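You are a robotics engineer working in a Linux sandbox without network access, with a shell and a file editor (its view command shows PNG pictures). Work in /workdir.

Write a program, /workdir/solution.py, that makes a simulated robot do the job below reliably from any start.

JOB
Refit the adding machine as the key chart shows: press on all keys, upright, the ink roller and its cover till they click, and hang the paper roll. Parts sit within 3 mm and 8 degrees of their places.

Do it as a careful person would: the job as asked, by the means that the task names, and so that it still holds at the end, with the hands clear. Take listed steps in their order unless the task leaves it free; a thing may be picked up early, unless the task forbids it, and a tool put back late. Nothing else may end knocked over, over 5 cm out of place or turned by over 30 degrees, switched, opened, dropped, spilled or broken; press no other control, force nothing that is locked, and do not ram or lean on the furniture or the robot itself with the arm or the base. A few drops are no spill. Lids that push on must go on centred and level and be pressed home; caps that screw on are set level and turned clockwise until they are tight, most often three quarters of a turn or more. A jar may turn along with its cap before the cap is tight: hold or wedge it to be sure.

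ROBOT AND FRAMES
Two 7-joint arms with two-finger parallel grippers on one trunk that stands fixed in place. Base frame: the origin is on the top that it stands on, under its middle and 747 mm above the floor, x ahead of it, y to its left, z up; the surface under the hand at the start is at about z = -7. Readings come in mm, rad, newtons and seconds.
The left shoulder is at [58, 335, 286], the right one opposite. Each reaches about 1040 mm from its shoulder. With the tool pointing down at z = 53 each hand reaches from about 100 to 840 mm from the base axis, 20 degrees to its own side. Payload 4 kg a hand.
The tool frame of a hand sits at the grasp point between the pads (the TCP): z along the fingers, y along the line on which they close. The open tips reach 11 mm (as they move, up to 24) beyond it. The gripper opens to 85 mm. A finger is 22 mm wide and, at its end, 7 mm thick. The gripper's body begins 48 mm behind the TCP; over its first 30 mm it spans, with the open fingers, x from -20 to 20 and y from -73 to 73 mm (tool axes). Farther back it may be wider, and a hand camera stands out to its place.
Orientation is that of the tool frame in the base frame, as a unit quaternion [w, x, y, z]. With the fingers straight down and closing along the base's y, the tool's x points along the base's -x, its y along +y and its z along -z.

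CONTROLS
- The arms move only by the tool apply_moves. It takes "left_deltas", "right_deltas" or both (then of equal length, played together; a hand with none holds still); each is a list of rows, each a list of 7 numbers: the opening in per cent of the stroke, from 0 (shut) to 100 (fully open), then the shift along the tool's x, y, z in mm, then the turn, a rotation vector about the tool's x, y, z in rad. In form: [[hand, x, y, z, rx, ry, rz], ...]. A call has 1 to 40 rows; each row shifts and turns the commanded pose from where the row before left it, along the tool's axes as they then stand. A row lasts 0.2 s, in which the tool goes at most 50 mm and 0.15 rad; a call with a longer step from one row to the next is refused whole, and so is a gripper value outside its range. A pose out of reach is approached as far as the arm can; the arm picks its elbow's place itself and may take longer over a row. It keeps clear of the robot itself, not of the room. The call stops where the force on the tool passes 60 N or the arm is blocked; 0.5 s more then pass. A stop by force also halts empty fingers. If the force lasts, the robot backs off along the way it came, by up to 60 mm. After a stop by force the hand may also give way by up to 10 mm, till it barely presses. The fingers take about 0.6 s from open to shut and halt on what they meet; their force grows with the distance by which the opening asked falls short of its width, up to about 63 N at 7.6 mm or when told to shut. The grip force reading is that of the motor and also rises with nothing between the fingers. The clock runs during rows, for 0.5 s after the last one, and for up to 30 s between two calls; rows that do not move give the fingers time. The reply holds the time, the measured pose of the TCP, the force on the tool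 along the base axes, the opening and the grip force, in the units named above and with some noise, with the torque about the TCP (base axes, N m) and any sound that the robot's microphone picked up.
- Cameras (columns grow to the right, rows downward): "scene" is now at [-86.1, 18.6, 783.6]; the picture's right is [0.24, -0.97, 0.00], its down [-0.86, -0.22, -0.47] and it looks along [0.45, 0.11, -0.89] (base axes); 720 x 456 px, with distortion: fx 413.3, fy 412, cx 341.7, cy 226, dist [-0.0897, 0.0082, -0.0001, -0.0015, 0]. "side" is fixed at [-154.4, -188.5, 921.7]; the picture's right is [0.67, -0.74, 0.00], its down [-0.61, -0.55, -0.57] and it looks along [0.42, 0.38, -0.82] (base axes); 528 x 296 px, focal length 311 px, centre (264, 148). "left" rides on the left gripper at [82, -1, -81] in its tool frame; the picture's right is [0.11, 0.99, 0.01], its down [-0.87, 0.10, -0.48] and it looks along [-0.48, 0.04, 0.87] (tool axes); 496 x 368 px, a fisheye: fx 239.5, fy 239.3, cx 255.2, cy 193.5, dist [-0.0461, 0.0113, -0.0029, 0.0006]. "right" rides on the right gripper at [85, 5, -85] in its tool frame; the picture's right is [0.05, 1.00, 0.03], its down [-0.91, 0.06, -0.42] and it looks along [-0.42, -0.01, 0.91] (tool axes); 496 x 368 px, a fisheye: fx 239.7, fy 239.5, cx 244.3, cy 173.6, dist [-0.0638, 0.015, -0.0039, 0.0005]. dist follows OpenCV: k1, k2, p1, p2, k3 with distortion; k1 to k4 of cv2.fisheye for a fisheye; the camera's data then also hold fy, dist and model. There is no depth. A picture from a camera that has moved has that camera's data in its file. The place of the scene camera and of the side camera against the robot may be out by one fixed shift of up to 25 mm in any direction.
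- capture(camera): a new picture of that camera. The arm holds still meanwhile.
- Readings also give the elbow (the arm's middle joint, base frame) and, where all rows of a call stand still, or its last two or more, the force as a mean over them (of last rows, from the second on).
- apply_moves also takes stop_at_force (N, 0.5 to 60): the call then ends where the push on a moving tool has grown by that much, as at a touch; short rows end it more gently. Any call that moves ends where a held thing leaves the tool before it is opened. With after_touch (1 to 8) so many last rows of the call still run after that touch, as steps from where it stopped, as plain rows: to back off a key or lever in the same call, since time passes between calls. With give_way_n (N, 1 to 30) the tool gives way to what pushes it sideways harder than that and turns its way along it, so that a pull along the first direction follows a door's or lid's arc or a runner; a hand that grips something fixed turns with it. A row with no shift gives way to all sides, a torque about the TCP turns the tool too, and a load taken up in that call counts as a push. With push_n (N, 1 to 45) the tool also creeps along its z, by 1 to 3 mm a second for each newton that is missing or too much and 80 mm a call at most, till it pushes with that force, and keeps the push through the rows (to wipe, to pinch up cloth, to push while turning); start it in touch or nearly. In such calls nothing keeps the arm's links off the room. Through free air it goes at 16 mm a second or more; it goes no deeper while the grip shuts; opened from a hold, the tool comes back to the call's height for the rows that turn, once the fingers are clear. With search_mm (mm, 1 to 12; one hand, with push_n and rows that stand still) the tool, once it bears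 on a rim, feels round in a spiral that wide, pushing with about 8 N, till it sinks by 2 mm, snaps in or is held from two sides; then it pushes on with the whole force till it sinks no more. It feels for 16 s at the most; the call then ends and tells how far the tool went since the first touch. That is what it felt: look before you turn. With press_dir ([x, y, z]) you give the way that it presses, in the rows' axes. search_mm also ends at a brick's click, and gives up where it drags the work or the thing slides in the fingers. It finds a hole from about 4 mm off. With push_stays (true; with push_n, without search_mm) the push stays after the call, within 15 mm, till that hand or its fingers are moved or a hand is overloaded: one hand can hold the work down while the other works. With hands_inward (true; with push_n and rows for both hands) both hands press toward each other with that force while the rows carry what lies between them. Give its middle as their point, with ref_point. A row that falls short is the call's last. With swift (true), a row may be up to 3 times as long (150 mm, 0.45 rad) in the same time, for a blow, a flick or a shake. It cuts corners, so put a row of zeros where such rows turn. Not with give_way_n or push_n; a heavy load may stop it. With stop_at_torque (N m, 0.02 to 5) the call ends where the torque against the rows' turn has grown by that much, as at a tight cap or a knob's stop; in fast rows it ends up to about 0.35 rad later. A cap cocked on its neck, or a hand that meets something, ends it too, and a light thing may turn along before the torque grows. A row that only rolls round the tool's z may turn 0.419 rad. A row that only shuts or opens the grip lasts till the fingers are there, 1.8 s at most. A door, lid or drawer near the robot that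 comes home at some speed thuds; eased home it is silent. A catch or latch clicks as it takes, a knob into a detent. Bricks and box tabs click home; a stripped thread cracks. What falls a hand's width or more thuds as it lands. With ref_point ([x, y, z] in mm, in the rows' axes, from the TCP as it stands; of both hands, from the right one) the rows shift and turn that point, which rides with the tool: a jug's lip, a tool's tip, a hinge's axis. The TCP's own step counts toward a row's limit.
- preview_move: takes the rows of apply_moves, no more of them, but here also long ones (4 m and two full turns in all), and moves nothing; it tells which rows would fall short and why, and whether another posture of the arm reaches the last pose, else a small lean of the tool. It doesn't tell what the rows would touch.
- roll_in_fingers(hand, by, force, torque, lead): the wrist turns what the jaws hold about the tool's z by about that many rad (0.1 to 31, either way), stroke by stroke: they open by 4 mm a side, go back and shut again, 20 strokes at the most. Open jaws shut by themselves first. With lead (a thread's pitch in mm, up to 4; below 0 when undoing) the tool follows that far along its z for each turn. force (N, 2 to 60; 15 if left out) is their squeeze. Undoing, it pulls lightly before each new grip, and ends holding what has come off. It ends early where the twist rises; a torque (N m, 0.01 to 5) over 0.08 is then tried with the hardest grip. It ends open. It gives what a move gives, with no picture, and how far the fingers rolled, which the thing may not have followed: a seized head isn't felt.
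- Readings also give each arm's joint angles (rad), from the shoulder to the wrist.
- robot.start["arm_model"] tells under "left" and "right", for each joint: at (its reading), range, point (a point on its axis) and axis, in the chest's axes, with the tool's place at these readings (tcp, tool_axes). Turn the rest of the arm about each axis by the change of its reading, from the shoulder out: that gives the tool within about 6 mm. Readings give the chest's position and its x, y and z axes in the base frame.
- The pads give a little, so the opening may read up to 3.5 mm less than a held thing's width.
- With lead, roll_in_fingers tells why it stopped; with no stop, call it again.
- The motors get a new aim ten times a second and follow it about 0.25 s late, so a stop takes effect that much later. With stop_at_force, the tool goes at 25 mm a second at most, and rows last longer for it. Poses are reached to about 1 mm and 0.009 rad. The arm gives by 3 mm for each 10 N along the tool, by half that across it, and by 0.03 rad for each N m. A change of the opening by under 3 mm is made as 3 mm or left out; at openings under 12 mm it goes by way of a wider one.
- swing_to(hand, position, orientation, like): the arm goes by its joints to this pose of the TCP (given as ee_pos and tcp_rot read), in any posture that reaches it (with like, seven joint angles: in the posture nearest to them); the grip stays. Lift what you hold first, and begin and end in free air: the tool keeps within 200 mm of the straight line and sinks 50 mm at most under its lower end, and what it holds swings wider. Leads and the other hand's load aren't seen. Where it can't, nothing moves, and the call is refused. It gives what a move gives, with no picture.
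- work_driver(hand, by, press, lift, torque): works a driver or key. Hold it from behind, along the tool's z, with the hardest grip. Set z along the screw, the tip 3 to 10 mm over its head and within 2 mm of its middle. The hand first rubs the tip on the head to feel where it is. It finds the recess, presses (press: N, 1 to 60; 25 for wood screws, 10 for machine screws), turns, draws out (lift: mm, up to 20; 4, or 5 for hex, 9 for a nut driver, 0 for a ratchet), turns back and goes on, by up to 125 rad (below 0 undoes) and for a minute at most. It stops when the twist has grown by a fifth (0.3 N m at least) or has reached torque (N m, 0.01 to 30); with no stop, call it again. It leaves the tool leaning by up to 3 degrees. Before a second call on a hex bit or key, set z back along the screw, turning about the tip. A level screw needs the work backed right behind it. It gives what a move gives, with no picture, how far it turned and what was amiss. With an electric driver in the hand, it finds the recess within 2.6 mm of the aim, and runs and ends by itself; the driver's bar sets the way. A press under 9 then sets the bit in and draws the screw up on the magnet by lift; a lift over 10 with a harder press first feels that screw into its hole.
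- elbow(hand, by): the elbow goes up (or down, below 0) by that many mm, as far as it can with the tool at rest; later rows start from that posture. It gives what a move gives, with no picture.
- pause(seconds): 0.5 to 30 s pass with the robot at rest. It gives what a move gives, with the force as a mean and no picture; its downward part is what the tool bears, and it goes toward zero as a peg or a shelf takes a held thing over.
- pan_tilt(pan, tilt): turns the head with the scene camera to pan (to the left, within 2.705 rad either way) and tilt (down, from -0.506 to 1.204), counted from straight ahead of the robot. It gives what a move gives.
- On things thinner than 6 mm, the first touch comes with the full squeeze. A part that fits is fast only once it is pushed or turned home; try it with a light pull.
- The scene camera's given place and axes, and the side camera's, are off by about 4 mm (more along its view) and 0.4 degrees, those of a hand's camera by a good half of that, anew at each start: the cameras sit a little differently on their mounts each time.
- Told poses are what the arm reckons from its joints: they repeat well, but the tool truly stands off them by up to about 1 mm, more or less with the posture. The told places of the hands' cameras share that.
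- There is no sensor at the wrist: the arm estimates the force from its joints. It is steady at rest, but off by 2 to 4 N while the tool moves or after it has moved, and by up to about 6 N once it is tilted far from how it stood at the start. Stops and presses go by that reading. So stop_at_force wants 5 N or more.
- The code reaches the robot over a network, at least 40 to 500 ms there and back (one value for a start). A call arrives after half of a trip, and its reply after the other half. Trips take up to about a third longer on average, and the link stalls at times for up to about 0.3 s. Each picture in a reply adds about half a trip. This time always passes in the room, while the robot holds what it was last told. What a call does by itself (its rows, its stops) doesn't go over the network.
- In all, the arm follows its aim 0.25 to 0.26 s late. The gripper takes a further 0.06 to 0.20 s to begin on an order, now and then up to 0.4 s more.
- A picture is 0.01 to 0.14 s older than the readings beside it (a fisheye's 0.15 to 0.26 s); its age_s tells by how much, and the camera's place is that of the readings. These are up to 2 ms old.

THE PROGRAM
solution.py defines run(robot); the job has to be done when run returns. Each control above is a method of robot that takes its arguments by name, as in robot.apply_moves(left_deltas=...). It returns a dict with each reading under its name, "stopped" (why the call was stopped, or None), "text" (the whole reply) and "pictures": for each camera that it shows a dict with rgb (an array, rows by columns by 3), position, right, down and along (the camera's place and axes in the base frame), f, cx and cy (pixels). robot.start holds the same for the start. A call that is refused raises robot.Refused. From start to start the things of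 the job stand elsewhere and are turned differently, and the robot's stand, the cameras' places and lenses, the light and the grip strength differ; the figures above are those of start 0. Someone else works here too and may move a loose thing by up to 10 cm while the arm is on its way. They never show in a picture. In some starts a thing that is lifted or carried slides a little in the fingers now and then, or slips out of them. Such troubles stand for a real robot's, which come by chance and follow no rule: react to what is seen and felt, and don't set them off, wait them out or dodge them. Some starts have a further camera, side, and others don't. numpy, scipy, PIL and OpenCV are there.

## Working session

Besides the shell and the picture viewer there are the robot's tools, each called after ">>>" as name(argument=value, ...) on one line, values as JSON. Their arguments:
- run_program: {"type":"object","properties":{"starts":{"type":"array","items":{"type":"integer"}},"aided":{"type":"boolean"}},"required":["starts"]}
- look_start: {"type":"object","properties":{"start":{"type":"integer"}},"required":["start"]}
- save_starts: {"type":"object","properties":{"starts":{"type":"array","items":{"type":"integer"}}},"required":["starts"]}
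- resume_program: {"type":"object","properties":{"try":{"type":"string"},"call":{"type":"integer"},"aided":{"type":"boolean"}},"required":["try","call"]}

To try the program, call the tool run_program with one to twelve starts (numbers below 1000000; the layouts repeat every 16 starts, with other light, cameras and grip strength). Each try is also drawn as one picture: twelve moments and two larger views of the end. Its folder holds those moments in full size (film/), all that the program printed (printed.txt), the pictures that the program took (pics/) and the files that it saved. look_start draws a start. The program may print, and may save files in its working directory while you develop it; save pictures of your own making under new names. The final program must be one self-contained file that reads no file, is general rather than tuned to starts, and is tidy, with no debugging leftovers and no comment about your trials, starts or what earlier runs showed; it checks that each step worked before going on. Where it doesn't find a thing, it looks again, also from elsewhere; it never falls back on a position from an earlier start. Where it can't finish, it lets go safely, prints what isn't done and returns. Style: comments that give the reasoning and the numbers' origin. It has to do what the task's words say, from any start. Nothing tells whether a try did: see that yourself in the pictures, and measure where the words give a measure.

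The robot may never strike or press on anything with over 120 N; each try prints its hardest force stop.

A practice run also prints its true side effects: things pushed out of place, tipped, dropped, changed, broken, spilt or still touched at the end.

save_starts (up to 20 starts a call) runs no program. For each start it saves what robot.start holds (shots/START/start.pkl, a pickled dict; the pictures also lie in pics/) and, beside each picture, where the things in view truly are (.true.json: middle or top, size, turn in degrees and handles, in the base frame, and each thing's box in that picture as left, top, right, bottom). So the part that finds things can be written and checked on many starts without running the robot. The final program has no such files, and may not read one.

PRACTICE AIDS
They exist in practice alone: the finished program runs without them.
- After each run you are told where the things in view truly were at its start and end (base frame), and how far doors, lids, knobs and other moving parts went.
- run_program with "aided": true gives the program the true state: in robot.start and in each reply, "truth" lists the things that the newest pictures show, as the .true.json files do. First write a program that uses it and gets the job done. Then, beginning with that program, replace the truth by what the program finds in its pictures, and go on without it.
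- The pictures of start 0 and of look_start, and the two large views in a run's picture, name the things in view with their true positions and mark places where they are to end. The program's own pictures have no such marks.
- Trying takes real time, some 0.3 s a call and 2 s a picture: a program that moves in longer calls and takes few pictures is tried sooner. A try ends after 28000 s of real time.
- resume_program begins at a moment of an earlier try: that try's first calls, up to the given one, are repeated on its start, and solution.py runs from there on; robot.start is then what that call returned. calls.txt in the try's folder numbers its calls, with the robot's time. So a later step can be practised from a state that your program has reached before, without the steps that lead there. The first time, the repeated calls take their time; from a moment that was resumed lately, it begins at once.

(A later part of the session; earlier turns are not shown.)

View /workdir/v/m.png

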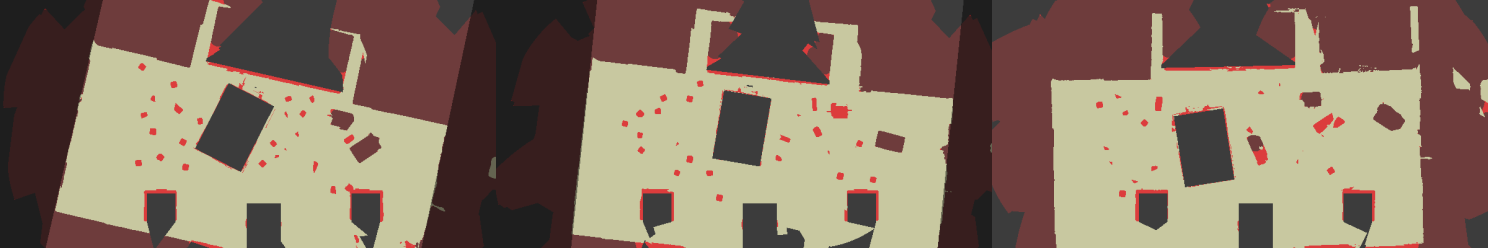

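```bash
cd /workdir && wc -l src/*.py && cat build.sh && cat src/a_base.py src/b_arm.py
```

```text
   161 src/a_base.py
   184 src/b_arm.py
   162 src/c_edges.py
   183 src/d_machine.py
   226 src/e_fit.py
   411 src/f_parts.py
    64 src/g_chart.py
   138 src/h_desk.py
   363 src/i_hands.py
   478 src/j_job.py
  2370 total
#!/bin/sh
# ./build.sh dev | final
cd /workdir
if [ "$1" = final ]; then cat src/*.py | grep -v '#DEV' | sed 's/\bsay(/print(/' > solution.py; else cat src/*.py devtail.py $2 > solution.py; fi
python -c "import solution" && wc -l solution.py
import collections
import contextlib
import copy
import functools
import itertools
import math

import cv2
import numpy as np
from numpy.lib.stride_tricks import sliding_window_view
from scipy.ndimage import gaussian_filter, gaussian_filter1d, label, map_coordinates
from scipy.optimize import least_squares, linear_sum_assignment
from scipy.spatial.transform import Rotation

# ----------------------------------------------------------------------------
# Geometry. Lengths are in mm, angles in rad, poses are 4 x 4 matrices.
# ----------------------------------------------------------------------------
X, Y, Z = np.eye(3)
DEG = math.pi / 180
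FINGERS_DOWN = np.diag([1.0, -1.0, -1.0])   # tool axes: camera toward +x, fingers down


def turn(vector):
    return cv2.Rodrigues(np.asarray(vector, float))[0]


def turn_of(matrix):
    return Rotation.from_matrix(matrix).as_rotvec()


def pose(position=(0, 0, 0), rotation=np.eye(3)):
    result = np.eye(4)
    result[:3, :3], result[:3, 3] = rotation, position
    return result


def inverse(frame):
    return pose(-frame[:3, :3].T @ frame[:3, 3], frame[:3, :3].T)


def place(frame, points):
    """Points given in a frame, expressed in that frame's parent."""
    return np.asarray(points, float) @ frame[:3, :3].T + frame[:3, 3]


def shifted(frame, shift):
    return pose(frame[:3, 3] + shift, frame[:3, :3])


def norm(vectors):
    return np.linalg.norm(vectors, axis=-1)


def unit(vectors):
    return vectors / (norm(vectors)[..., None] + 1e-12)


def wrap(angle):
    return (angle + math.pi) % (2 * math.pi) - math.pi


def heading(vector):
    return math.atan2(vector[1], vector[0])


def angle_about(axis, start, end):
    return math.atan2(np.cross(start, end) @ axis, start @ end)


def swing_between(start, end):
    """The shortest rotation vector that takes one unit vector to another."""
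    axis = np.cross(start, end)
    if norm(axis) < 1e-6 and start @ end < 0:
        return math.pi * unit(np.cross(start, [1.0, 0.3, 0.1]))
    return unit(axis) * math.atan2(norm(axis), start @ end)


def gap_between(a, b):
    """Distance and angle between two poses."""
    return norm(a[:3, 3] - b[:3, 3]), norm(turn_of(a[:3, :3].T @ b[:3, :3]))


class Setback(Exception):
    """A step did not work; the caller may look again and retry."""


class Missing(Setback):
    """A part is not where it was expected."""


class Cramped(Setback):
    """There is no room for the hand at a part."""


class Lost(Setback):
    """A part has left the hand without being home."""


# ----------------------------------------------------------------------------
# Pictures
# ----------------------------------------------------------------------------
class View:
    """One picture with its lens and the pose of its camera."""

    def __init__(self, picture):
        self.rgb = np.asarray(picture["rgb"], np.float32)
        axes = np.column_stack([picture["right"], picture["down"], picture["along"]])
        self.camera = pose(picture["position"], Rotation.from_matrix(axes).as_matrix())
        self.focal = np.array([picture["f"], picture.get("fy", picture["f"])])
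        self.centre = np.array([picture["cx"], picture["cy"]])
        self.dist = np.array(picture.get("dist", np.zeros(5)), float)
        self.fisheye = picture.get("model") == "fisheye"
        self.tool = self.gap = self.tints = None    # of the hand that carries the camera

    @property
    def eye(self):
        return self.camera[:3, 3]

    def project(self, points):
        q = (np.asarray(points, float) - self.eye) @ self.camera[:3, :3]
        k = self.dist
        if self.fisheye:
            r = np.hypot(q[..., 0], q[..., 1]) + 1e-9
            angle = np.arctan2(r, q[..., 2])
            flat = q[..., :2] * (angle * self._stretch(angle) / r)[..., None]
        else:
            x, y = np.moveaxis(np.clip(q[..., :2] / np.maximum(q[..., 2:], 1), -1.5, 1.5), -1, 0)
            r2 = x * x + y * y
            gain = 1 + r2 * (k[0] + r2 * (k[1] + r2 * k[4]))
            flat = np.stack([x * gain + 2 * k[2] * x * y + k[3] * (r2 + 2 * x * x),
                             y * gain + 2 * k[3] * x * y + k[2] * (r2 + 2 * y * y)], -1)
        return flat * self.focal + self.centre

    def _stretch(self, angle):
        a2, k = angle * angle, self.dist
        return 1 + a2 * (k[0] + a2 * (k[1] + a2 * (k[2] + a2 * k[3])))

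    def rays(self, pixels):
        flat = (np.asarray(pixels, float) - self.centre) / self.focal
        if self.fisheye:
            angle = radius = norm(flat)[..., None] + 1e-9
            for _ in range(7):
                angle = radius / self._stretch(angle)
            q = np.concatenate([flat * np.sin(angle) / radius, np.cos(angle)], -1)
        else:
            flat = cv2.undistortPoints(flat.reshape(-1, 1, 2), np.eye(3), self.dist).reshape(flat.shape)
            q = unit(np.concatenate([flat, np.ones_like(flat[..., :1])], -1))
        return q @ self.camera[:3, :3].T

    def sample(self, points):
        """The colours seen at an array (rows, columns, 3) of points."""
        pixels = self.project(points).astype(np.float32)
        return cv2.remap(self.rgb, pixels[..., 0], pixels[..., 1], cv2.INTER_CUBIC,
                         borderMode=cv2.BORDER_REPLICATE)


def plane_grid(frame, width, height, step):
    """Points of a frame's x-y plane, laid out as a picture with x right and y up."""
    across = (np.arange(width) - (width - 1) / 2) * step
    up = ((height - 1) / 2 - np.arange(height)) * step
    return frame[:3, 3] + across[None, :, None] * frame[:3, 0] + up[:, None, None] * frame[:3, 1]


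# ----------------------------------------------------------------------------
# Arms
# ----------------------------------------------------------------------------
STROKE = 85.0
TOUCH = 8.0     # N; the force reading wanders by up to 4 N while the tool moves


class Arm:
    """One arm with its gripper and hand camera."""

    def __init__(self, robot, side):
        self.robot, self.side = robot, side
        self.reply = robot.start
        model = robot.start["arm_model"][side]
        joints = np.array(model["point"]) + robot.start["chest position"]
        self.shoulder = np.array([joints[0, 0], joints[0, 1], joints[1, 2]])
        self.upper, self.fore = norm(joints[3] - joints[1]), norm(joints[5] - joints[3])
        self.hand = norm(np.array(model["tcp"]) - model["point"][5])
        self.sense = np.sign(model["axis"][0][2])   # the arms count their twists oppositely
        self.limits = np.array(model["range"])[:, 1]
        self.opening = STROKE
        self.clicks = 0
        self.told_mount = inverse(self.tool) @ View(self._picture()).camera
        self.mount = self.told_mount
        self.tints = None       # see Machine.tints; known once the camera is calibrated

    @property
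    def tool(self):
        w, x, y, z = self.reply[self.side + "_tcp_rot"]
        return pose(self.reply[self.side + "_ee_pos"], Rotation.from_quat([x, y, z, w]).as_matrix())

    @property
    def force(self):
        return np.array(self.reply[self.side + "_contact_force"])

    @property
    def gap(self):
        return self.reply[self.side + "_finger_gap"]

    @property
    def joints(self):
        return np.array(self.reply[self.side + "_joint angles"])

    @property
    def swivel(self):
        """How far the elbow has swung from straight up, about the line from the shoulder to the wrist."""
        line = unit(self.tool[:3, 3] - self.hand * self.tool[:3, 2] - self.shoulder)
        elbow = np.array(self.reply[self.side + "_elbow"]) - self.shoulder
        return angle_about(line, np.cross(line, Z), np.cross(line, elbow))

    def _picture(self):
        return self.robot.capture(camera=self.side)["pictures"][self.side]

    def _take(self, reply):
        self.reply = reply
        self.clicks += any(sound in str(reply.get("heard")) for sound in ("snap", "click"))

    def rest(self, seconds=0.5):
        self._take(self.robot.pause(seconds=seconds))

    def look(self):
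        view = View(self._picture())
        view.tool, view.gap, view.tints = view.camera @ inverse(self.told_mount), self.gap, self.tints
        view.camera = view.tool @ self.mount
        return view

    def posture(self, tool):
        """The joint angles for a tool pose with the elbow straight up, or None if it is out of reach."""
        reach = tool[:3, 3] - self.hand * tool[:3, 2] - self.shoulder
        length = norm(reach)
        bend = (length ** 2 - self.upper ** 2 - self.fore ** 2) / (2 * self.upper * self.fore)
        if not math.cos(self.limits[3] - 0.02) < bend < math.cos(0.35):
            return None
        if norm(reach[:2]) < 150 or abs(heading(reach)) > 1.7:      # no camera shows what is behind the robot
            return None
        normal = turn(Z * heading(reach)) @ Y
        lift = math.acos((self.upper + self.fore * bend) / length)
        upper = turn(-normal * lift) @ unit(reach)
        fore = unit(reach - self.upper * upper)
        hinge = unit(np.cross(fore, tool[:3, 2]))
        angles = np.array([self.sense * heading(reach), angle_about(normal, Z, upper), 0, math.acos(bend),
                           -self.sense * angle_about(fore, normal, hinge), angle_about(hinge, fore, tool[:3, 2]),
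                           -self.sense * angle_about(tool[:3, 2], -hinge, tool[:3, 1])])
        # To bend the wrist backward, through straight, the arm would swing its elbow out.
        return angles if abs(angles[4]) < 1.4 and np.all(np.abs(angles[5:]) < self.limits[5:] - 0.2) else None

    def elbow_at(self, angles):
        return self.shoulder + self.upper * turn(Z * self.sense * angles[0]) @ turn(Y * angles[1]) @ Z

    def polar(self, tool, joints):
        """Bearing, radius, height, lean (two numbers) and roll of a pose, as seen from the shoulder.

        The roll is 0 with the camera outward, and is counted the way that the last joint has to turn.
        """
        offset = tool[:3, 3] - self.shoulder
        rotation = turn(-Z * heading(offset)) @ tool[:3, :3]
        lean = swing_between(-Z, rotation[:, 2])
        twist = self.sense * joints[6]
        roll = twist + wrap(heading(turn(-lean) @ rotation[:, 0]) - twist)
        return np.array([heading(offset), norm(offset[:2]), tool[2, 3], lean[0], lean[1], roll])

    def from_polar(self, values):
        bearing, radius, height, lean_x, lean_y, roll = values
        outward = turn(Z * bearing)
        position = self.shoulder * [1, 1, 0] + radius * outward[:, 0] + height * Z
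        return pose(position, outward @ turn([lean_x, lean_y, 0]) @ turn(Z * roll) @ FINGERS_DOWN)

    def route(self, goal, height):
        """Poses that lead up to a height, round the shoulder and down to a goal."""
        start, end = self.polar(self.tool, self.joints), self.polar(goal, self.posture(goal))
        start[2], end[2] = max(height, start[2]), max(height, end[2])
        change = end - start
        length = math.hypot(change[0] * max(start[1], end[1]), change[1], change[2])
        count = max(1, math.ceil(max(length / 42, (abs(change[0] + change[5]) + norm(change[3:5])) / 0.135)))
        return [self.from_polar(start + change * k / count) for k in range(count + 1)] + [goal]

    def rows(self, poses, step=45.0):
        """Rows for apply_moves through some poses. They count from the measured pose, so errors do not add up."""
        rows, at = [], self.tool
        for goal in poses:
            shift, rotation = goal[:3, 3] - at[:3, 3], turn_of(at[:3, :3].T @ goal[:3, :3])
            count = max(1, math.ceil(max(norm(shift) / step, norm(rotation) / 0.14)))
            for index in range(count):
                axes = at[:3, :3] @ turn(rotation * index / count)
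                rows.append([100 * self.opening / STROKE, *(shift @ axes / count), *(rotation / count)])
            at = goal
        return [[float(value) for value in row] for row in rows]

    def move(self, poses, step=45.0, still=2, **options):
        """Goes through some poses and stands still for some rows. Tells whether it got there without a stop."""
        rows = self.rows(list(poses) + [poses[-1]] * still, step)
        for first in range(0, len(rows), 40):
            self._take(self.robot.apply_moves(**{self.side + "_deltas": rows[first:first + 40]}, **options))
            if self.reply["stopped"]:
                return False
        return True

    def follow(self, route):
        """Goes along a route through free air. The elbow creeps sideways on the way, so it is raised now and then."""
        for first in range(0, len(route), 7):
            if not self.move(route[first:first + 7], still=2 * (first + 7 >= len(route))):
                raise Setback(self.reply["stopped"])
            if abs(self.swivel) > 0.17:
                self._take(self.robot.elbow(hand=self.side, by=300))

    def can_follow(self, poses):
        """Asks the robot, which also knows where the arm would meet its own body."""
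        rows = self.rows(poses[::-1][::math.ceil(len(poses) / 12)][::-1], 1000)
        return len(rows) > 40 or "every row" in self.robot.preview_move(**{self.side + "_deltas": rows})["text"]

    def reach(self, goal, tolerance=2.0):
        """Moves straight to a pose through free air, and corrects what the motors leave over."""
        for _ in range(4):
            distance, angle = gap_between(self.tool, goal)
            if distance < tolerance and angle < max(0.012, tolerance / 100):
                return
            if not self.move([goal]):
                raise Setback(self.reply["stopped"])
        if gap_between(self.tool, goal)[0] > tolerance + 1.5 or gap_between(self.tool, goal)[1] > 0.05:
            raise Setback(f"the {self.side} arm fell short of a pose")

    def feel(self, goal, force=TOUCH, step=3.0):
        """Moves slowly toward a pose. Tells whether it met something on the way."""
        return not self.move([goal], step, still=0, stop_at_force=force)

    def approach(self, goal, tolerance=2.0):
        """Goes to a pose that should be free, feeling its way in case it is not."""
        touched = self.feel(goal, step=5)
        self.rest()
        if touched:
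            raise Setback(f"the {self.side} hand met something on its way")
        self.reach(goal, tolerance)

    def grip(self, opening):
        self.opening = float(np.clip(opening, 0, STROKE))
        self.move([self.tool], still=1)

    def unfold(self, goal):
        """Swings to a pose in the posture with the elbow up, which later moves then keep."""
        x, y, z, w = Rotation.from_matrix(goal[:3, :3]).as_quat().tolist()
        self._take(self.robot.swing_to(hand=self.side, position=goal[:3, 3].tolist(), orientation=[w, x, y, z],
                                       like=self.posture(goal).tolist()))
```

```bash
cd /workdir && cat src/j_job.py
```

```text
# ----------------------------------------------------------------------------
# The job
# ----------------------------------------------------------------------------
# Where the middles of the seated parts lie in the machine's frame at scale 1; the heights are found by touch.
KEY_HEIGHT = 40.4
SEATS = {"ink roller": (0, 96, 61.4), "cover": (0, 96, 61.5), "paper roll": (0, 160.2, 70.8)}


class Job(Scout):
    """Fetches the parts one by one and fits them."""

    def __init__(self, robot):
        super().__init__(robot)
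        self.failures, self.tried_grasps, self.slides = [], [], collections.Counter()
        # A refused call, or a fit that a poor picture leaves without a solution, is a setback like any other.
        self.mishaps = (Setback, robot.Refused, ValueError, cv2.error)

    # --- Planning ---

    def seats(self, part):
        """The poses in the machine's frame at which a part sits right. Some look the same turned round."""
        if part.glyph:
            column, row = self.layout[part.name]
            middle, ways = [(column - 2) * PITCH, -row * PITCH, KEY_HEIGHT], {"0": 2, "point": 4}.get(part.name, 1)
        else:
            middle, ways = SEATS[part.name], 2
        spins = np.arange(-0.6, 0.61, 0.15) if isinstance(part, Roll) else [0]
        return [pose(self.machine.scale * np.array(middle), turn(Z * 2 * math.pi * way / ways) @ turn(X * spin))
                for way in range(ways) for spin in spins]

    def best_seat(self, arm, hold):
        """The cost and the seat at which an arm best puts a part that it holds in this way, or None."""
        options = []
        for seat in self.seats(hold.part) if is_direct(hold) else []:
            tool = self.machine.frame @ seat @ hold.tool
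            # The machine may yet shift a little, so the pose has to be in reach with some to spare.
            outward = 3 * unit((tool[:3, 3] - arm.shoulder) * [1, 1, 0])
            if all(arm.posture(shifted(tool, shift)) is not None for shift in (outward, -outward, 70 * Z)):
                room = self.desk.room(shifted(tool, 2 * Z), hold.width + 5)
                if room > -4:
                    options.append((0.3 * max(0, 4 - room) + norm(tool[:2, 2]), seat))
        return min(options, key=lambda option: option[0], default=None)

    def can_fit(self, arm, part):
        return any(self.best_seat(arm, hold) for hold in holds(part, leans=[0]))

    def advances(self, arm, hold, frame):
        """Whether a hold takes a part from a pose to its seat, or a quarter turn nearer to upright."""
        return bool(self.best_seat(arm, hold)) or turns_left(hold.part, rest_for(hold)) < turns_left(hold.part, frame)

    def is_beyond(self, arm, spots):
        """Each arm keeps away from the other's foot, where that one is parked."""
        other = self.left if arm is self.right else self.right
        return (norm((spots - arm.shoulder)[..., :2]) > 590) | (norm((spots - other.shoulder)[..., :2]) < 190)

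    def arm_for(self, sighting):
        def cost(arm):
            radius = norm((sighting.spot - arm.shoulder)[:2])       # within 250 mm the hand has to lean
            return self.is_beyond(arm, sighting.spot), not self.can_fit(arm, sighting.part), radius < 250, radius
        return min(self.arms, key=cost)

    def plan(self, seen, eye, skews):
        """The ways to pick a part up, the best first. The costs weigh room against lean, detours and turning."""
        arm, part, machine = self.arm, seen.part, self.machine
        relief = self.desk.relief(part.box(seen.frame).grown(2.5), eye)
        boxes = [box for box in (*machine.stems(), *machine.part_boxes()) if box.distance(seen.spot) < 60]
        grasps, upright = [], not turns_left(part, seen.frame)
        for hold in holds(part, seen.frame, skews=skews):
            tool = seen.frame @ hold.tool
            if arm.posture(tool) is None:
                continue
            rooms = {play: self.room(arm, tool, hold.span + play, relief, boxes, APPROACH) for play in (9, 5)}
            cost, play = min((max(0, 4 - room) ** 2 / 3 + (9 - play) / 4, play) for play, room in rooms.items())
            seat = self.best_seat(arm, hold)
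            cost += seat[0] if seat else 5 if upright or self.advances(arm, hold, seen.frame) else 9
            cost += 2 * (abs(rest_for(hold)[2] @ part.size) > 2 * part.size.min())     # stood on end, it could topple
            cost += hold.span / 30 + 4 * min(abs(hold.lean), 0.72) + 2 * abs(tool[2, 1])
            cost += 0.2 * abs(arm.posture(tool)[6] - arm.joints[6])
            cost += 4 * sum(np.all(np.array(gap_between(tool, tried)) < [15, 0.2]) for tried in self.tried_grasps)
            grasps.append(Grasp(cost, hold, tool, hold.span + play))
        return sorted(grasps, key=lambda grasp: grasp.cost)

    def choose(self, seen, eye):
        """A cramped part waits till its neighbours are gone; each failure makes it put up with less room."""
        for skews in ([0], SKEWS):
            for grasp in self.plan(seen, eye, skews)[:15]:
                if (grasp.cost < 12 + 12 * self.failed_at(seen.spot)
                        and self.allowed([grasp.tool @ pose(-50 * Z), grasp.tool])):
                    return grasp
        raise Cramped(f"there is no room yet to grip the {seen.part.name}")

    def failed_at(self, spot):
        return sum(norm((spot - other)[:2]) < 15 for other in self.failures)

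    # --- Picking up ---

    def is_holding(self):
        """The pads give by up to 3.5 mm; empty jaws go on to the opening asked."""
        return self.load is not None and self.arm.gap > max(self.arm.opening + 0.8, self.load.width - 4)

    def pick(self, seen, eye):
        arm, part = self.arm, seen.part
        grasp = self.choose(seen, eye)
        hold = grasp.hold
        log("grasp", grasp.cost, hold.width, grasp.opening, "lean", hold.lean, arm.polar(grasp.tool, arm.posture(grasp.tool)))  #DEV
        self.tried_grasps.append(grasp.tool)
        arm.opening = grasp.opening
        self.travel(grasp.tool @ pose(-(clear_of(hold) + 40) * Z), arm.tool[2, 3] - self.desk.level + 13)
        arm.approach(grasp.tool @ pose(-clear_of(hold) * Z), 4)
        self.check_place(seen, arm.look())
        if arm.feel(grasp.tool):
            # Just short of its depth, a fingertip has only met the board beside the part.
            arm.rest()
            log("  short", (inverse(grasp.tool) @ arm.tool)[:3, 3])  #DEV
            if gap_between(arm.tool, grasp.tool)[0] > 2.5:
                raise Setback(f"the hand met something beside the {part.name}")
        else:
            arm.rest()
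            arm.reach(grasp.tool, 0.5)
        # The pads centre the part between them and square it up; along them it stays where it is.
        error = (inverse(grasp.tool) @ arm.tool)[:3, 3]
        self.load = hold._replace(tool=hold.tool @ pose(error * [1, 0, 1]))
        arm.grip(hold.width - handling(part).squeeze)
        log("  gap", arm.gap, hold.width, arm.reply[arm.side + "_gripper_force"], error)  #DEV
        if not self.is_holding() or arm.gap > hold.span + 2.2:
            self.release()
            raise Missing(f"the fingers did not close on the {part.name}")
        self.lifted.add(part)
        lift = unit(Z + uppermost(seen.frame, part.size)[0][:3, 2])
        if seen.spot[2] > self.desk.level + 35 and arm.feel(shifted(arm.tool, 12 * lift), 15):
            self.release()
            raise Setback(f"the {part.name} is stuck")
        if not arm.move([shifted(arm.tool, 30 * lift)], step=10, still=0):
            raise Setback(arm.reply["stopped"])
        self.desk.cells[self.desk.around(seen.spot, part.size[:2].min() / 2)] = self.desk.BARE

    def check_place(self, seen, view):
        """Checks that a part still lies between the fingers: no place near by may match the picture clearly better."""
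        shifts = plane_grid(np.eye(4), 17, 17, 1.0).reshape(-1, 3)
        scores = contour_match(view, seen.part, seen.frame, [shifted(seen.frame, shift) for shift in shifts])
        there = scores[norm(shifts) < 2.3 + 0.5 * self.failed_at(seen.spot)].max()
        log("  there", there, scores.max() - there, shifts[scores.argmax()], bool(mark(view, "pre", seen.part, seen.frame)))  #DEV
        if there < max(0.3, scores.max() - 0.15):
            raise Missing(f"the {seen.part.name} has been moved")

    def check_hold(self, view):
        """Checks that the part has not slid along the pads or swung between them."""
        part, frame = self.load.part, view.tool @ inverse(self.load.tool)
        if not self.is_holding():
            raise Setback(f"the {part.name} slipped out")
        pads = view.tool @ pose(Z * (tip_reach(self.load.width) - 3))
        slides = np.array(list(itertools.product(np.arange(-8, 9) * 0.75, np.arange(-2, 9) * 0.75, np.arange(-3, 4) / 10)))
        frames = [pads @ pose([x, 0, z], turn(Y * swing)) @ inverse(pads) @ frame for x, z, swing in slides]
        scores = contour_match(view, part, frame, frames)
        gain = scores.max() - scores[np.all(np.abs(slides) < [0.8, 1.6, 0.01], 1)].max()
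        log("  hold", gain, slides[scores.argmax()], bool(mark(view, "held", part, frame)))  #DEV
        # If it seems to slide time after time, the picture misleads, and the touch at the seat has to tell.
        if gain > 0.15 and self.slides[part] < 2:
            self.slides[part] += 1
            raise Setback(f"the {part.name} slid in the fingers")

    # --- Putting down ---

    def release(self):
        """Opens the fingers a little and draws them back off the part."""
        hold, self.load = self.load, None
        self.arm.grip(max(hold.width, self.arm.gap) + 5)
        self.arm.move([self.arm.tool @ pose(-(clear_of(hold) + 4) * Z)], step=10)

    def landing(self):
        """A pose for the held part on a clear spot, with room for this hand and for the grasp that is to follow."""
        arm, desk, hold = self.arm, self.desk, self.load
        taker = next((other for other in (arm, *self.arms) if self.can_fit(other, hold.part)), arm)
        way = pose(rotation=rest_for(hold))
        onward = [other for other in holds(hold.part, way, [0]) if self.advances(taker, other, way)]
        size = np.abs(way[:3, :3] @ hold.part.size)
        spots, clear = desk.clearings()
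        for name, margin in (("deck", 10), ("forks", 35)):
            clear = np.minimum(clear, self.machine.shape(name).distance(spots) - margin)
        usable = clear > size[:2].max() / 2 + 4
        for user in (arm, taker):
            usable &= (norm((spots - user.shoulder)[:, :2]) > 275) & ~self.is_beyond(user, spots)
        for spot in (*self.failures, *(seen.spot for seen in self.sightings)):
            usable &= norm((spots - spot)[:, :2]) > 30
        costs = (norm(spots - arm.tool[:3, 3]) + norm(spots - self.machine.frame[:3, 3])
                 - 25 * np.minimum(clear, size[:2].max() / 2 + 30) - 8 * np.minimum(norm(spots), 220))
        relief, best = desk.relief(), (-10, None)

        def room(user, tool, width):
            if self.is_cramped(tool) or user.posture(shifted(tool, 60 * Z)) is None:
                return -99
            return self.room(user, tool, width + 7, relief, approach=APPROACH[::2])

        facing = heading(arm.tool[:3, 1]) - heading((way @ hold.tool)[:3, 1])
        for spot, angle in itertools.product(spots[usable][np.argsort(costs[usable])][:80], sorted(ROLLS, key=abs)):
            frame = pose(spot + Z * size[2] / 2, turn(Z * (facing + angle))) @ way
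            merit = min(room(arm, frame @ hold.tool, hold.span) - 3, 0)
            if merit > best[0]:
                merit -= 3 * all(room(taker, frame @ other.tool, other.width) < 3 for other in onward)
                best = max(best, (merit, frame), key=lambda option: option[0])
            if merit == 0:
                break
        if best[1] is None:
            raise Setback(f"there is no free spot for the {hold.part.name}")
        return best[1]

    def set_down(self):
        """Sets the held part flat on the desk, to be gripped anew."""
        arm, desk, hold = self.arm, self.desk, self.load
        radius = hold.part.size.max() / 2
        for attempt in range(1, 5):
            frame = self.landing()
            tool, spot = frame @ hold.tool, frame[:3, 3]
            self.failures.append(spot)      # till the part is down, so that a spot that fails is not chosen again
            self.travel(shifted(tool, 60 * Z), CRUISE + radius)
            view = arm.look()
            desk.seen_from[desk.around(spot, radius + 20)] = np.inf
            desk.note(view, [box.grown(5) for box in self.carried(view)])
            if np.mean(desk.cells[desk.around(spot, radius + 8)] == desk.TAKEN) > 0.06 * attempt:
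                continue
            touched = arm.feel(shifted(tool, -10 * Z), 7)
            arm.rest()
            log("set down", hold.part.name, touched, arm.tool[:3, 3] - tool[:3, 3], spot, turns_left(hold.part, frame))  #DEV
            if not self.is_holding():
                raise Setback(f"the {hold.part.name} slipped out")
            if touched and arm.tool[2, 3] < tool[2, 3] + BOARD + 6:
                self.sightings.append(Sighting(1.1, hold.part, arm.tool @ inverse(hold.tool)))
                desk.cells[desk.around(spot, radius)] = desk.TAKEN
                self.failures.pop()
                self.release()
                return
        raise Setback(f"the {hold.part.name} did not come down on the desk")

    def bring(self):
        """Carries the held part to just above its seat, by sight. Returns the seat."""
        arm, machine, hold = self.arm, self.machine, self.load
        low = min(hold.part.size[2], 28) + 5
        for _ in range(3):
            _, seat = self.best_seat(arm, hold) or (None, None)
            if seat is None:
                raise Setback(f"the seat of the {hold.part.name} is out of the {arm.side} arm's reach")
            for height in (max(low + 30, CRUISE - (seat @ hold.tool)[2, 3]), low):
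                (self.travel if height > low else arm.approach)(machine.frame @ shifted(seat, Z * height) @ hold.tool)
                view = arm.look()
                self.check_hold(view)
                if not self.follow_machine(view):
                    break
            else:
                return seat
            self.find_machine()
        raise Setback("the machine does not show clearly past the hand")

    def fit(self):
        """Sets the held part on its seat and presses it home."""
        arm, machine, hold = self.arm, self.machine, self.load
        part, seat = hold.part, self.bring()
        home, entry, clicks = machine.frame @ seat @ hold.tool, handling(part).entry, arm.clicks
        arm.approach(shifted(home, Z * (entry + 3)), 0.4)
        # A fingertip would wedge in the gap beside a fitted key and lift the machine, so it stops at that key's top.
        hemmed = part.glyph and self.desk.room(home, hold.width + 5, boxes=machine.part_boxes()) < 0.5
        floor = (hold.tool[2, 3] - tip_reach(hold.width) - part.size[2] / 2) + 0.7 if hemmed else 10
        touched = arm.feel(shifted(home, -floor * Z), 6 if isinstance(part, Roll) else 10, step=2)
        arm.rest()
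        proud = arm.tool[2, 3] - home[2, 3]
        log("  landed", part.name, touched, arm.tool[:3, 3] - home[:3, 3], arm.force, arm.clicks - clicks, arm.gap)  #DEV
        # A part that stands 6 mm proud rests on top of its stem, peg or plinth, or beside the forks' notches.
        if not (touched or hemmed) or not self.is_holding() or (proud > 6 and arm.clicks == clicks):
            raise Setback(f"the {part.name} did not go onto its seat")
        self.release()
        if not isinstance(part, Roll):
            self.press(part, seat, proud, clicks)
        machine.fitted[part] = seat

    def press(self, part, seat, proud, clicks):
        """Presses a part with the shut fingertips, harder each time, till it clicks."""
        arm = self.arm
        arm.grip(0)
        axes = turn(swing_between(arm.tool[:3, 2], -Z)) @ arm.tool[:3, :3]
        home = pose((self.machine.frame @ seat @ part.top)[:3, 3] + Z * tip_reach(0), axes)
        arm.reach(shifted(home, Z * (proud + 4)), 1.0)
        for force in (15, 28, 40, 51):      # the fits take up to 42 N, and a stop comes about 7 N late
            goal = shifted(home, -Z * (8 + force / 2.5))        # the arm gives by 3 mm for each 10 N
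            stopped = arm.feel(goal, force, step=2)
            height = arm.tool[2, 3] - home[2, 3]
            log("  press", force, stopped, arm.tool[:3, 3] - home[:3, 3], arm.force, arm.clicks - clicks)  #DEV
            if not stopped:     # only after a stop does the arm ease off by itself
                arm.move([shifted(arm.tool, Z * (arm.tool[2, 3] - goal[2, 3]))], step=10)
            if arm.clicks > clicks or not -4 < height < 6:
                break
        arm.move([shifted(home, 25 * Z)], step=15, still=0)
        # Without the sound, a part that lies as low as its seat under the full force is home all the same.
        if not -4 < height < (3 if arm.clicks > clicks else 0):
            raise Lost(f"the {part.name} did not click home")

    def press_fallen(self, seen):
        """A part that has fallen squarely onto its own seat only needs the press. Tells whether it had."""
        part, machine = seen.part, self.machine
        offsets = [inverse(machine.frame @ seat) @ seen.frame for seat in self.seats(part)]
        if not any(np.all(np.abs(offset[:3, 3]) < [2.5, 2.5, 6]) and norm(turn_of(offset[:3, :3])) < 0.15
                   for offset in offsets):
            return False
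        for arm, hold in itertools.product((self.arm, *self.arms), holds(part, leans=[0])):
            _, seat = self.best_seat(arm, hold) or (None, None)
            if seat is not None:
                if not isinstance(part, Roll):
                    self.use(arm)
                    self.travel(shifted(machine.frame @ seat @ hold.tool, 50 * Z))
                    self.press(part, seat, 6, arm.clicks)
                machine.fitted[part] = seat
                return True
        return False

    # --- The whole ---

    def fetch(self, sighting, in_the_way=False):
        """Takes the part at a sighting to its seat or, if it is not due or cannot be held for that, to a better spot."""
        self.sightings.remove(sighting)
        try:
            self.use(self.arm_for(sighting))
            seen, eye = self.inspect(sighting, Sighting.SURE - 0.06 * self.failed_at(sighting.spot))
            sighting, is_due = seen, seen.part in self.due()
            if not (is_due or in_the_way):
                self.sightings.append(seen)
            elif not (is_due and self.press_fallen(seen)):
                self.pick(seen, eye)
                (self.fit if is_due and self.best_seat(self.arm, self.load) else self.set_down)()
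        except self.mishaps as mishap:
            say(f"Setback: {mishap}.")
            log("SETBACK", mishap, self.arm.tool[:3, 3], self.arm.gap, "" if isinstance(mishap, Setback) else traceback.format_exc())  #DEV
            self.failures.append(sighting.spot)
            if self.load or isinstance(mishap, Lost):
                self.recover(sighting.part)
            elif not isinstance(mishap, Missing):
                self.sightings.append(sighting)
                self.rise()
                if isinstance(mishap, Cramped) and not in_the_way:
                    self.make_room(sighting)
            elif sighting.score > Sighting.SURE:
                self.recover(sighting.part, sighting.spot)

    def make_room(self, cramped):
        """Moves the nearest neighbour aside, if it lies within a finger's width and is not to be fitted first."""
        def distance(other):
            return other.part.box(other.frame).distance(cramped.part.corners(cramped.frame)).min()

        others = [seen for seen in self.sightings if seen.part not in self.due() and distance(seen) < FINGER_WIDTH]
        if others:
            self.fetch(min(others, key=distance), in_the_way=True)

    def rise(self):
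        arm = self.arm
        if arm.tool[2, 3] < self.desk.level + CRUISE - 10:
            back = shifted(arm.tool, 10 * Z) if self.load else arm.tool @ pose(-25 * Z)
            arm.move([back, shifted(back, Z * max(0, self.desk.level + CRUISE - back[2, 3]))], step=20)

    def recover(self, part, spot=None):
        """Sets a part down if it is still held. Otherwise looks for it round a spot, or under the hand."""
        for roll in (None, -1.6, 1.6):
            try:
                self.rise()
                if self.is_holding():
                    self.set_down()
                    return
                self.load, spot = None, self.arm.tool[:3, 3] if spot is None else spot
                new = [seen for seen in self.search(spot, roll, 280 if roll else 190)
                       if paint_of(seen.part) == paint_of(part)]
                log("  new", [(s.part.name, round(float(s.score), 2), *s.spot.round().astype(int).tolist()) for s in new])  #DEV
                if new:
                    new[0].score += 1       # it is fetched next, as it may lie in the other parts' way
                    return
            except self.mishaps as mishap:
                say(f"Setback: {mishap}.")
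                log("SETBACK2", mishap, self.arm.gap, "" if isinstance(mishap, Setback) else traceback.format_exc())  #DEV
        if self.is_holding():
            raise Setback(f"the {part.name} could not be set down")
        self.load = None

    def due(self):
        """The parts of the first step that is not done: the keys, then roller, cover and roll."""
        loose = self.loose_parts()
        return [part for part in loose if part.glyph] or loose[:1]

    def next_sighting(self):
        """Sure sightings come first, then those that failed least, and the hands change over as seldom as may be."""
        options = [seen for seen in self.sightings if paint_of(seen.part) in map(paint_of, self.due())
                   and self.failed_at(seen.spot) < (5 if seen.score > Sighting.SURE else 2)]
        return min(options, default=None, key=lambda seen: (
            seen.score < Sighting.SURE, self.failed_at(seen.spot) // 2, self.arm_for(seen) is not self.arm,
            self.failed_at(seen.spot), -seen.score))

    def review(self):
        """Looks at the fitted parts from above. What does not show on its seat counts as loose again."""
        machine = self.machine
        for part_of, middle in ((True, [0, -37, STEM_TOP]), (False, [0, 125, 70])):
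            doubted = [part for part in machine.fitted if bool(part.glyph) == part_of]
            for roll in (None, -1.6, 1.6):
                if doubted:
                    view = self.look_at(place(machine.frame, machine.scale * np.array(middle)), 190, 35, roll)
                    if not self.follow_machine(view):
                        self.find_machine()
                        continue
                    doubted = [part for part in doubted if not self.shows_seated(part, view)]
            for part in doubted:
                say(f"The {part.name} does not show on its seat.")
                log("SETBACK not seated", part.name)  #DEV
                self.recover(part, (machine.frame @ machine.fitted.pop(part))[:3, 3])

    def shows_seated(self, part, view):
        frame = self.machine.frame @ self.machine.fitted[part]
        log("  review", part.name, likeness(part, frame, view), bool(mark(view, "review")))  #DEV
        if part.name == "ink roller" and self.parts["cover"] in self.machine.fitted:
            return True
        return likeness(part, frame, view) > 0.6

    def prepare(self):
        for arm in self.arms:
            self.park(arm)
        self.overview()
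        for arm in (self.right, self.left):
            self.use(arm)
            for tries_left in range(3, -1, -1):
                try:
                    self.calibrate()
                    break
                except self.mishaps as mishap:
                    say(f"Setback: {mishap}.")
                    log("SETBACK", mishap)  #DEV
                    if not tries_left:
                        raise
            self.survey()

    def work(self):
        surveys = 0
        for _ in range(6 * len(self.parts)):
            if not self.due():
                return
            sighting, keys_due = self.next_sighting(), bool(self.due()[0].glyph)
            if sighting:
                self.fetch(sighting)
                if not self.due() or (keys_due and not self.due()[0].glyph):
                    self.review()
            elif surveys < 3:
                surveys += 1
                self.failures.clear()
                for arm in sorted(self.arms, key=lambda arm: arm is not self.arm):
                    self.use(arm)
                    self.find_machine()
                    self.search(self.machine.frame[:3, 3])
                    self.survey(1.6 * surveys)
            else:
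                return

    def leave(self):
        """Lets go of anything still held, low over whatever is under it, and takes the hand away."""
        if self.is_holding():
            self.arm.feel(shifted(self.arm.tool, Z * (self.desk.level - self.arm.tool[2, 3])), step=5)
            self.release()
        if self.arm:
            self.park(self.arm)

    def run(self):
        for steps in ((self.prepare, self.work), (self.leave,)):
            try:
                for step in steps:
                    step()
            except self.mishaps as mishap:
                print(f"Stopped: {mishap}.")
                log(traceback.format_exc())  #DEV
        left = [part.name for part in self.loose_parts()] if self.parts else ["everything"]
        print(f"Not fitted: {', '.join(left)}." if left else "All parts are fitted.")


def run(robot):
    robot = dev_start(robot)  #DEV
    Job(robot).run()
    dev_end(_S["job"])  #DEV
```

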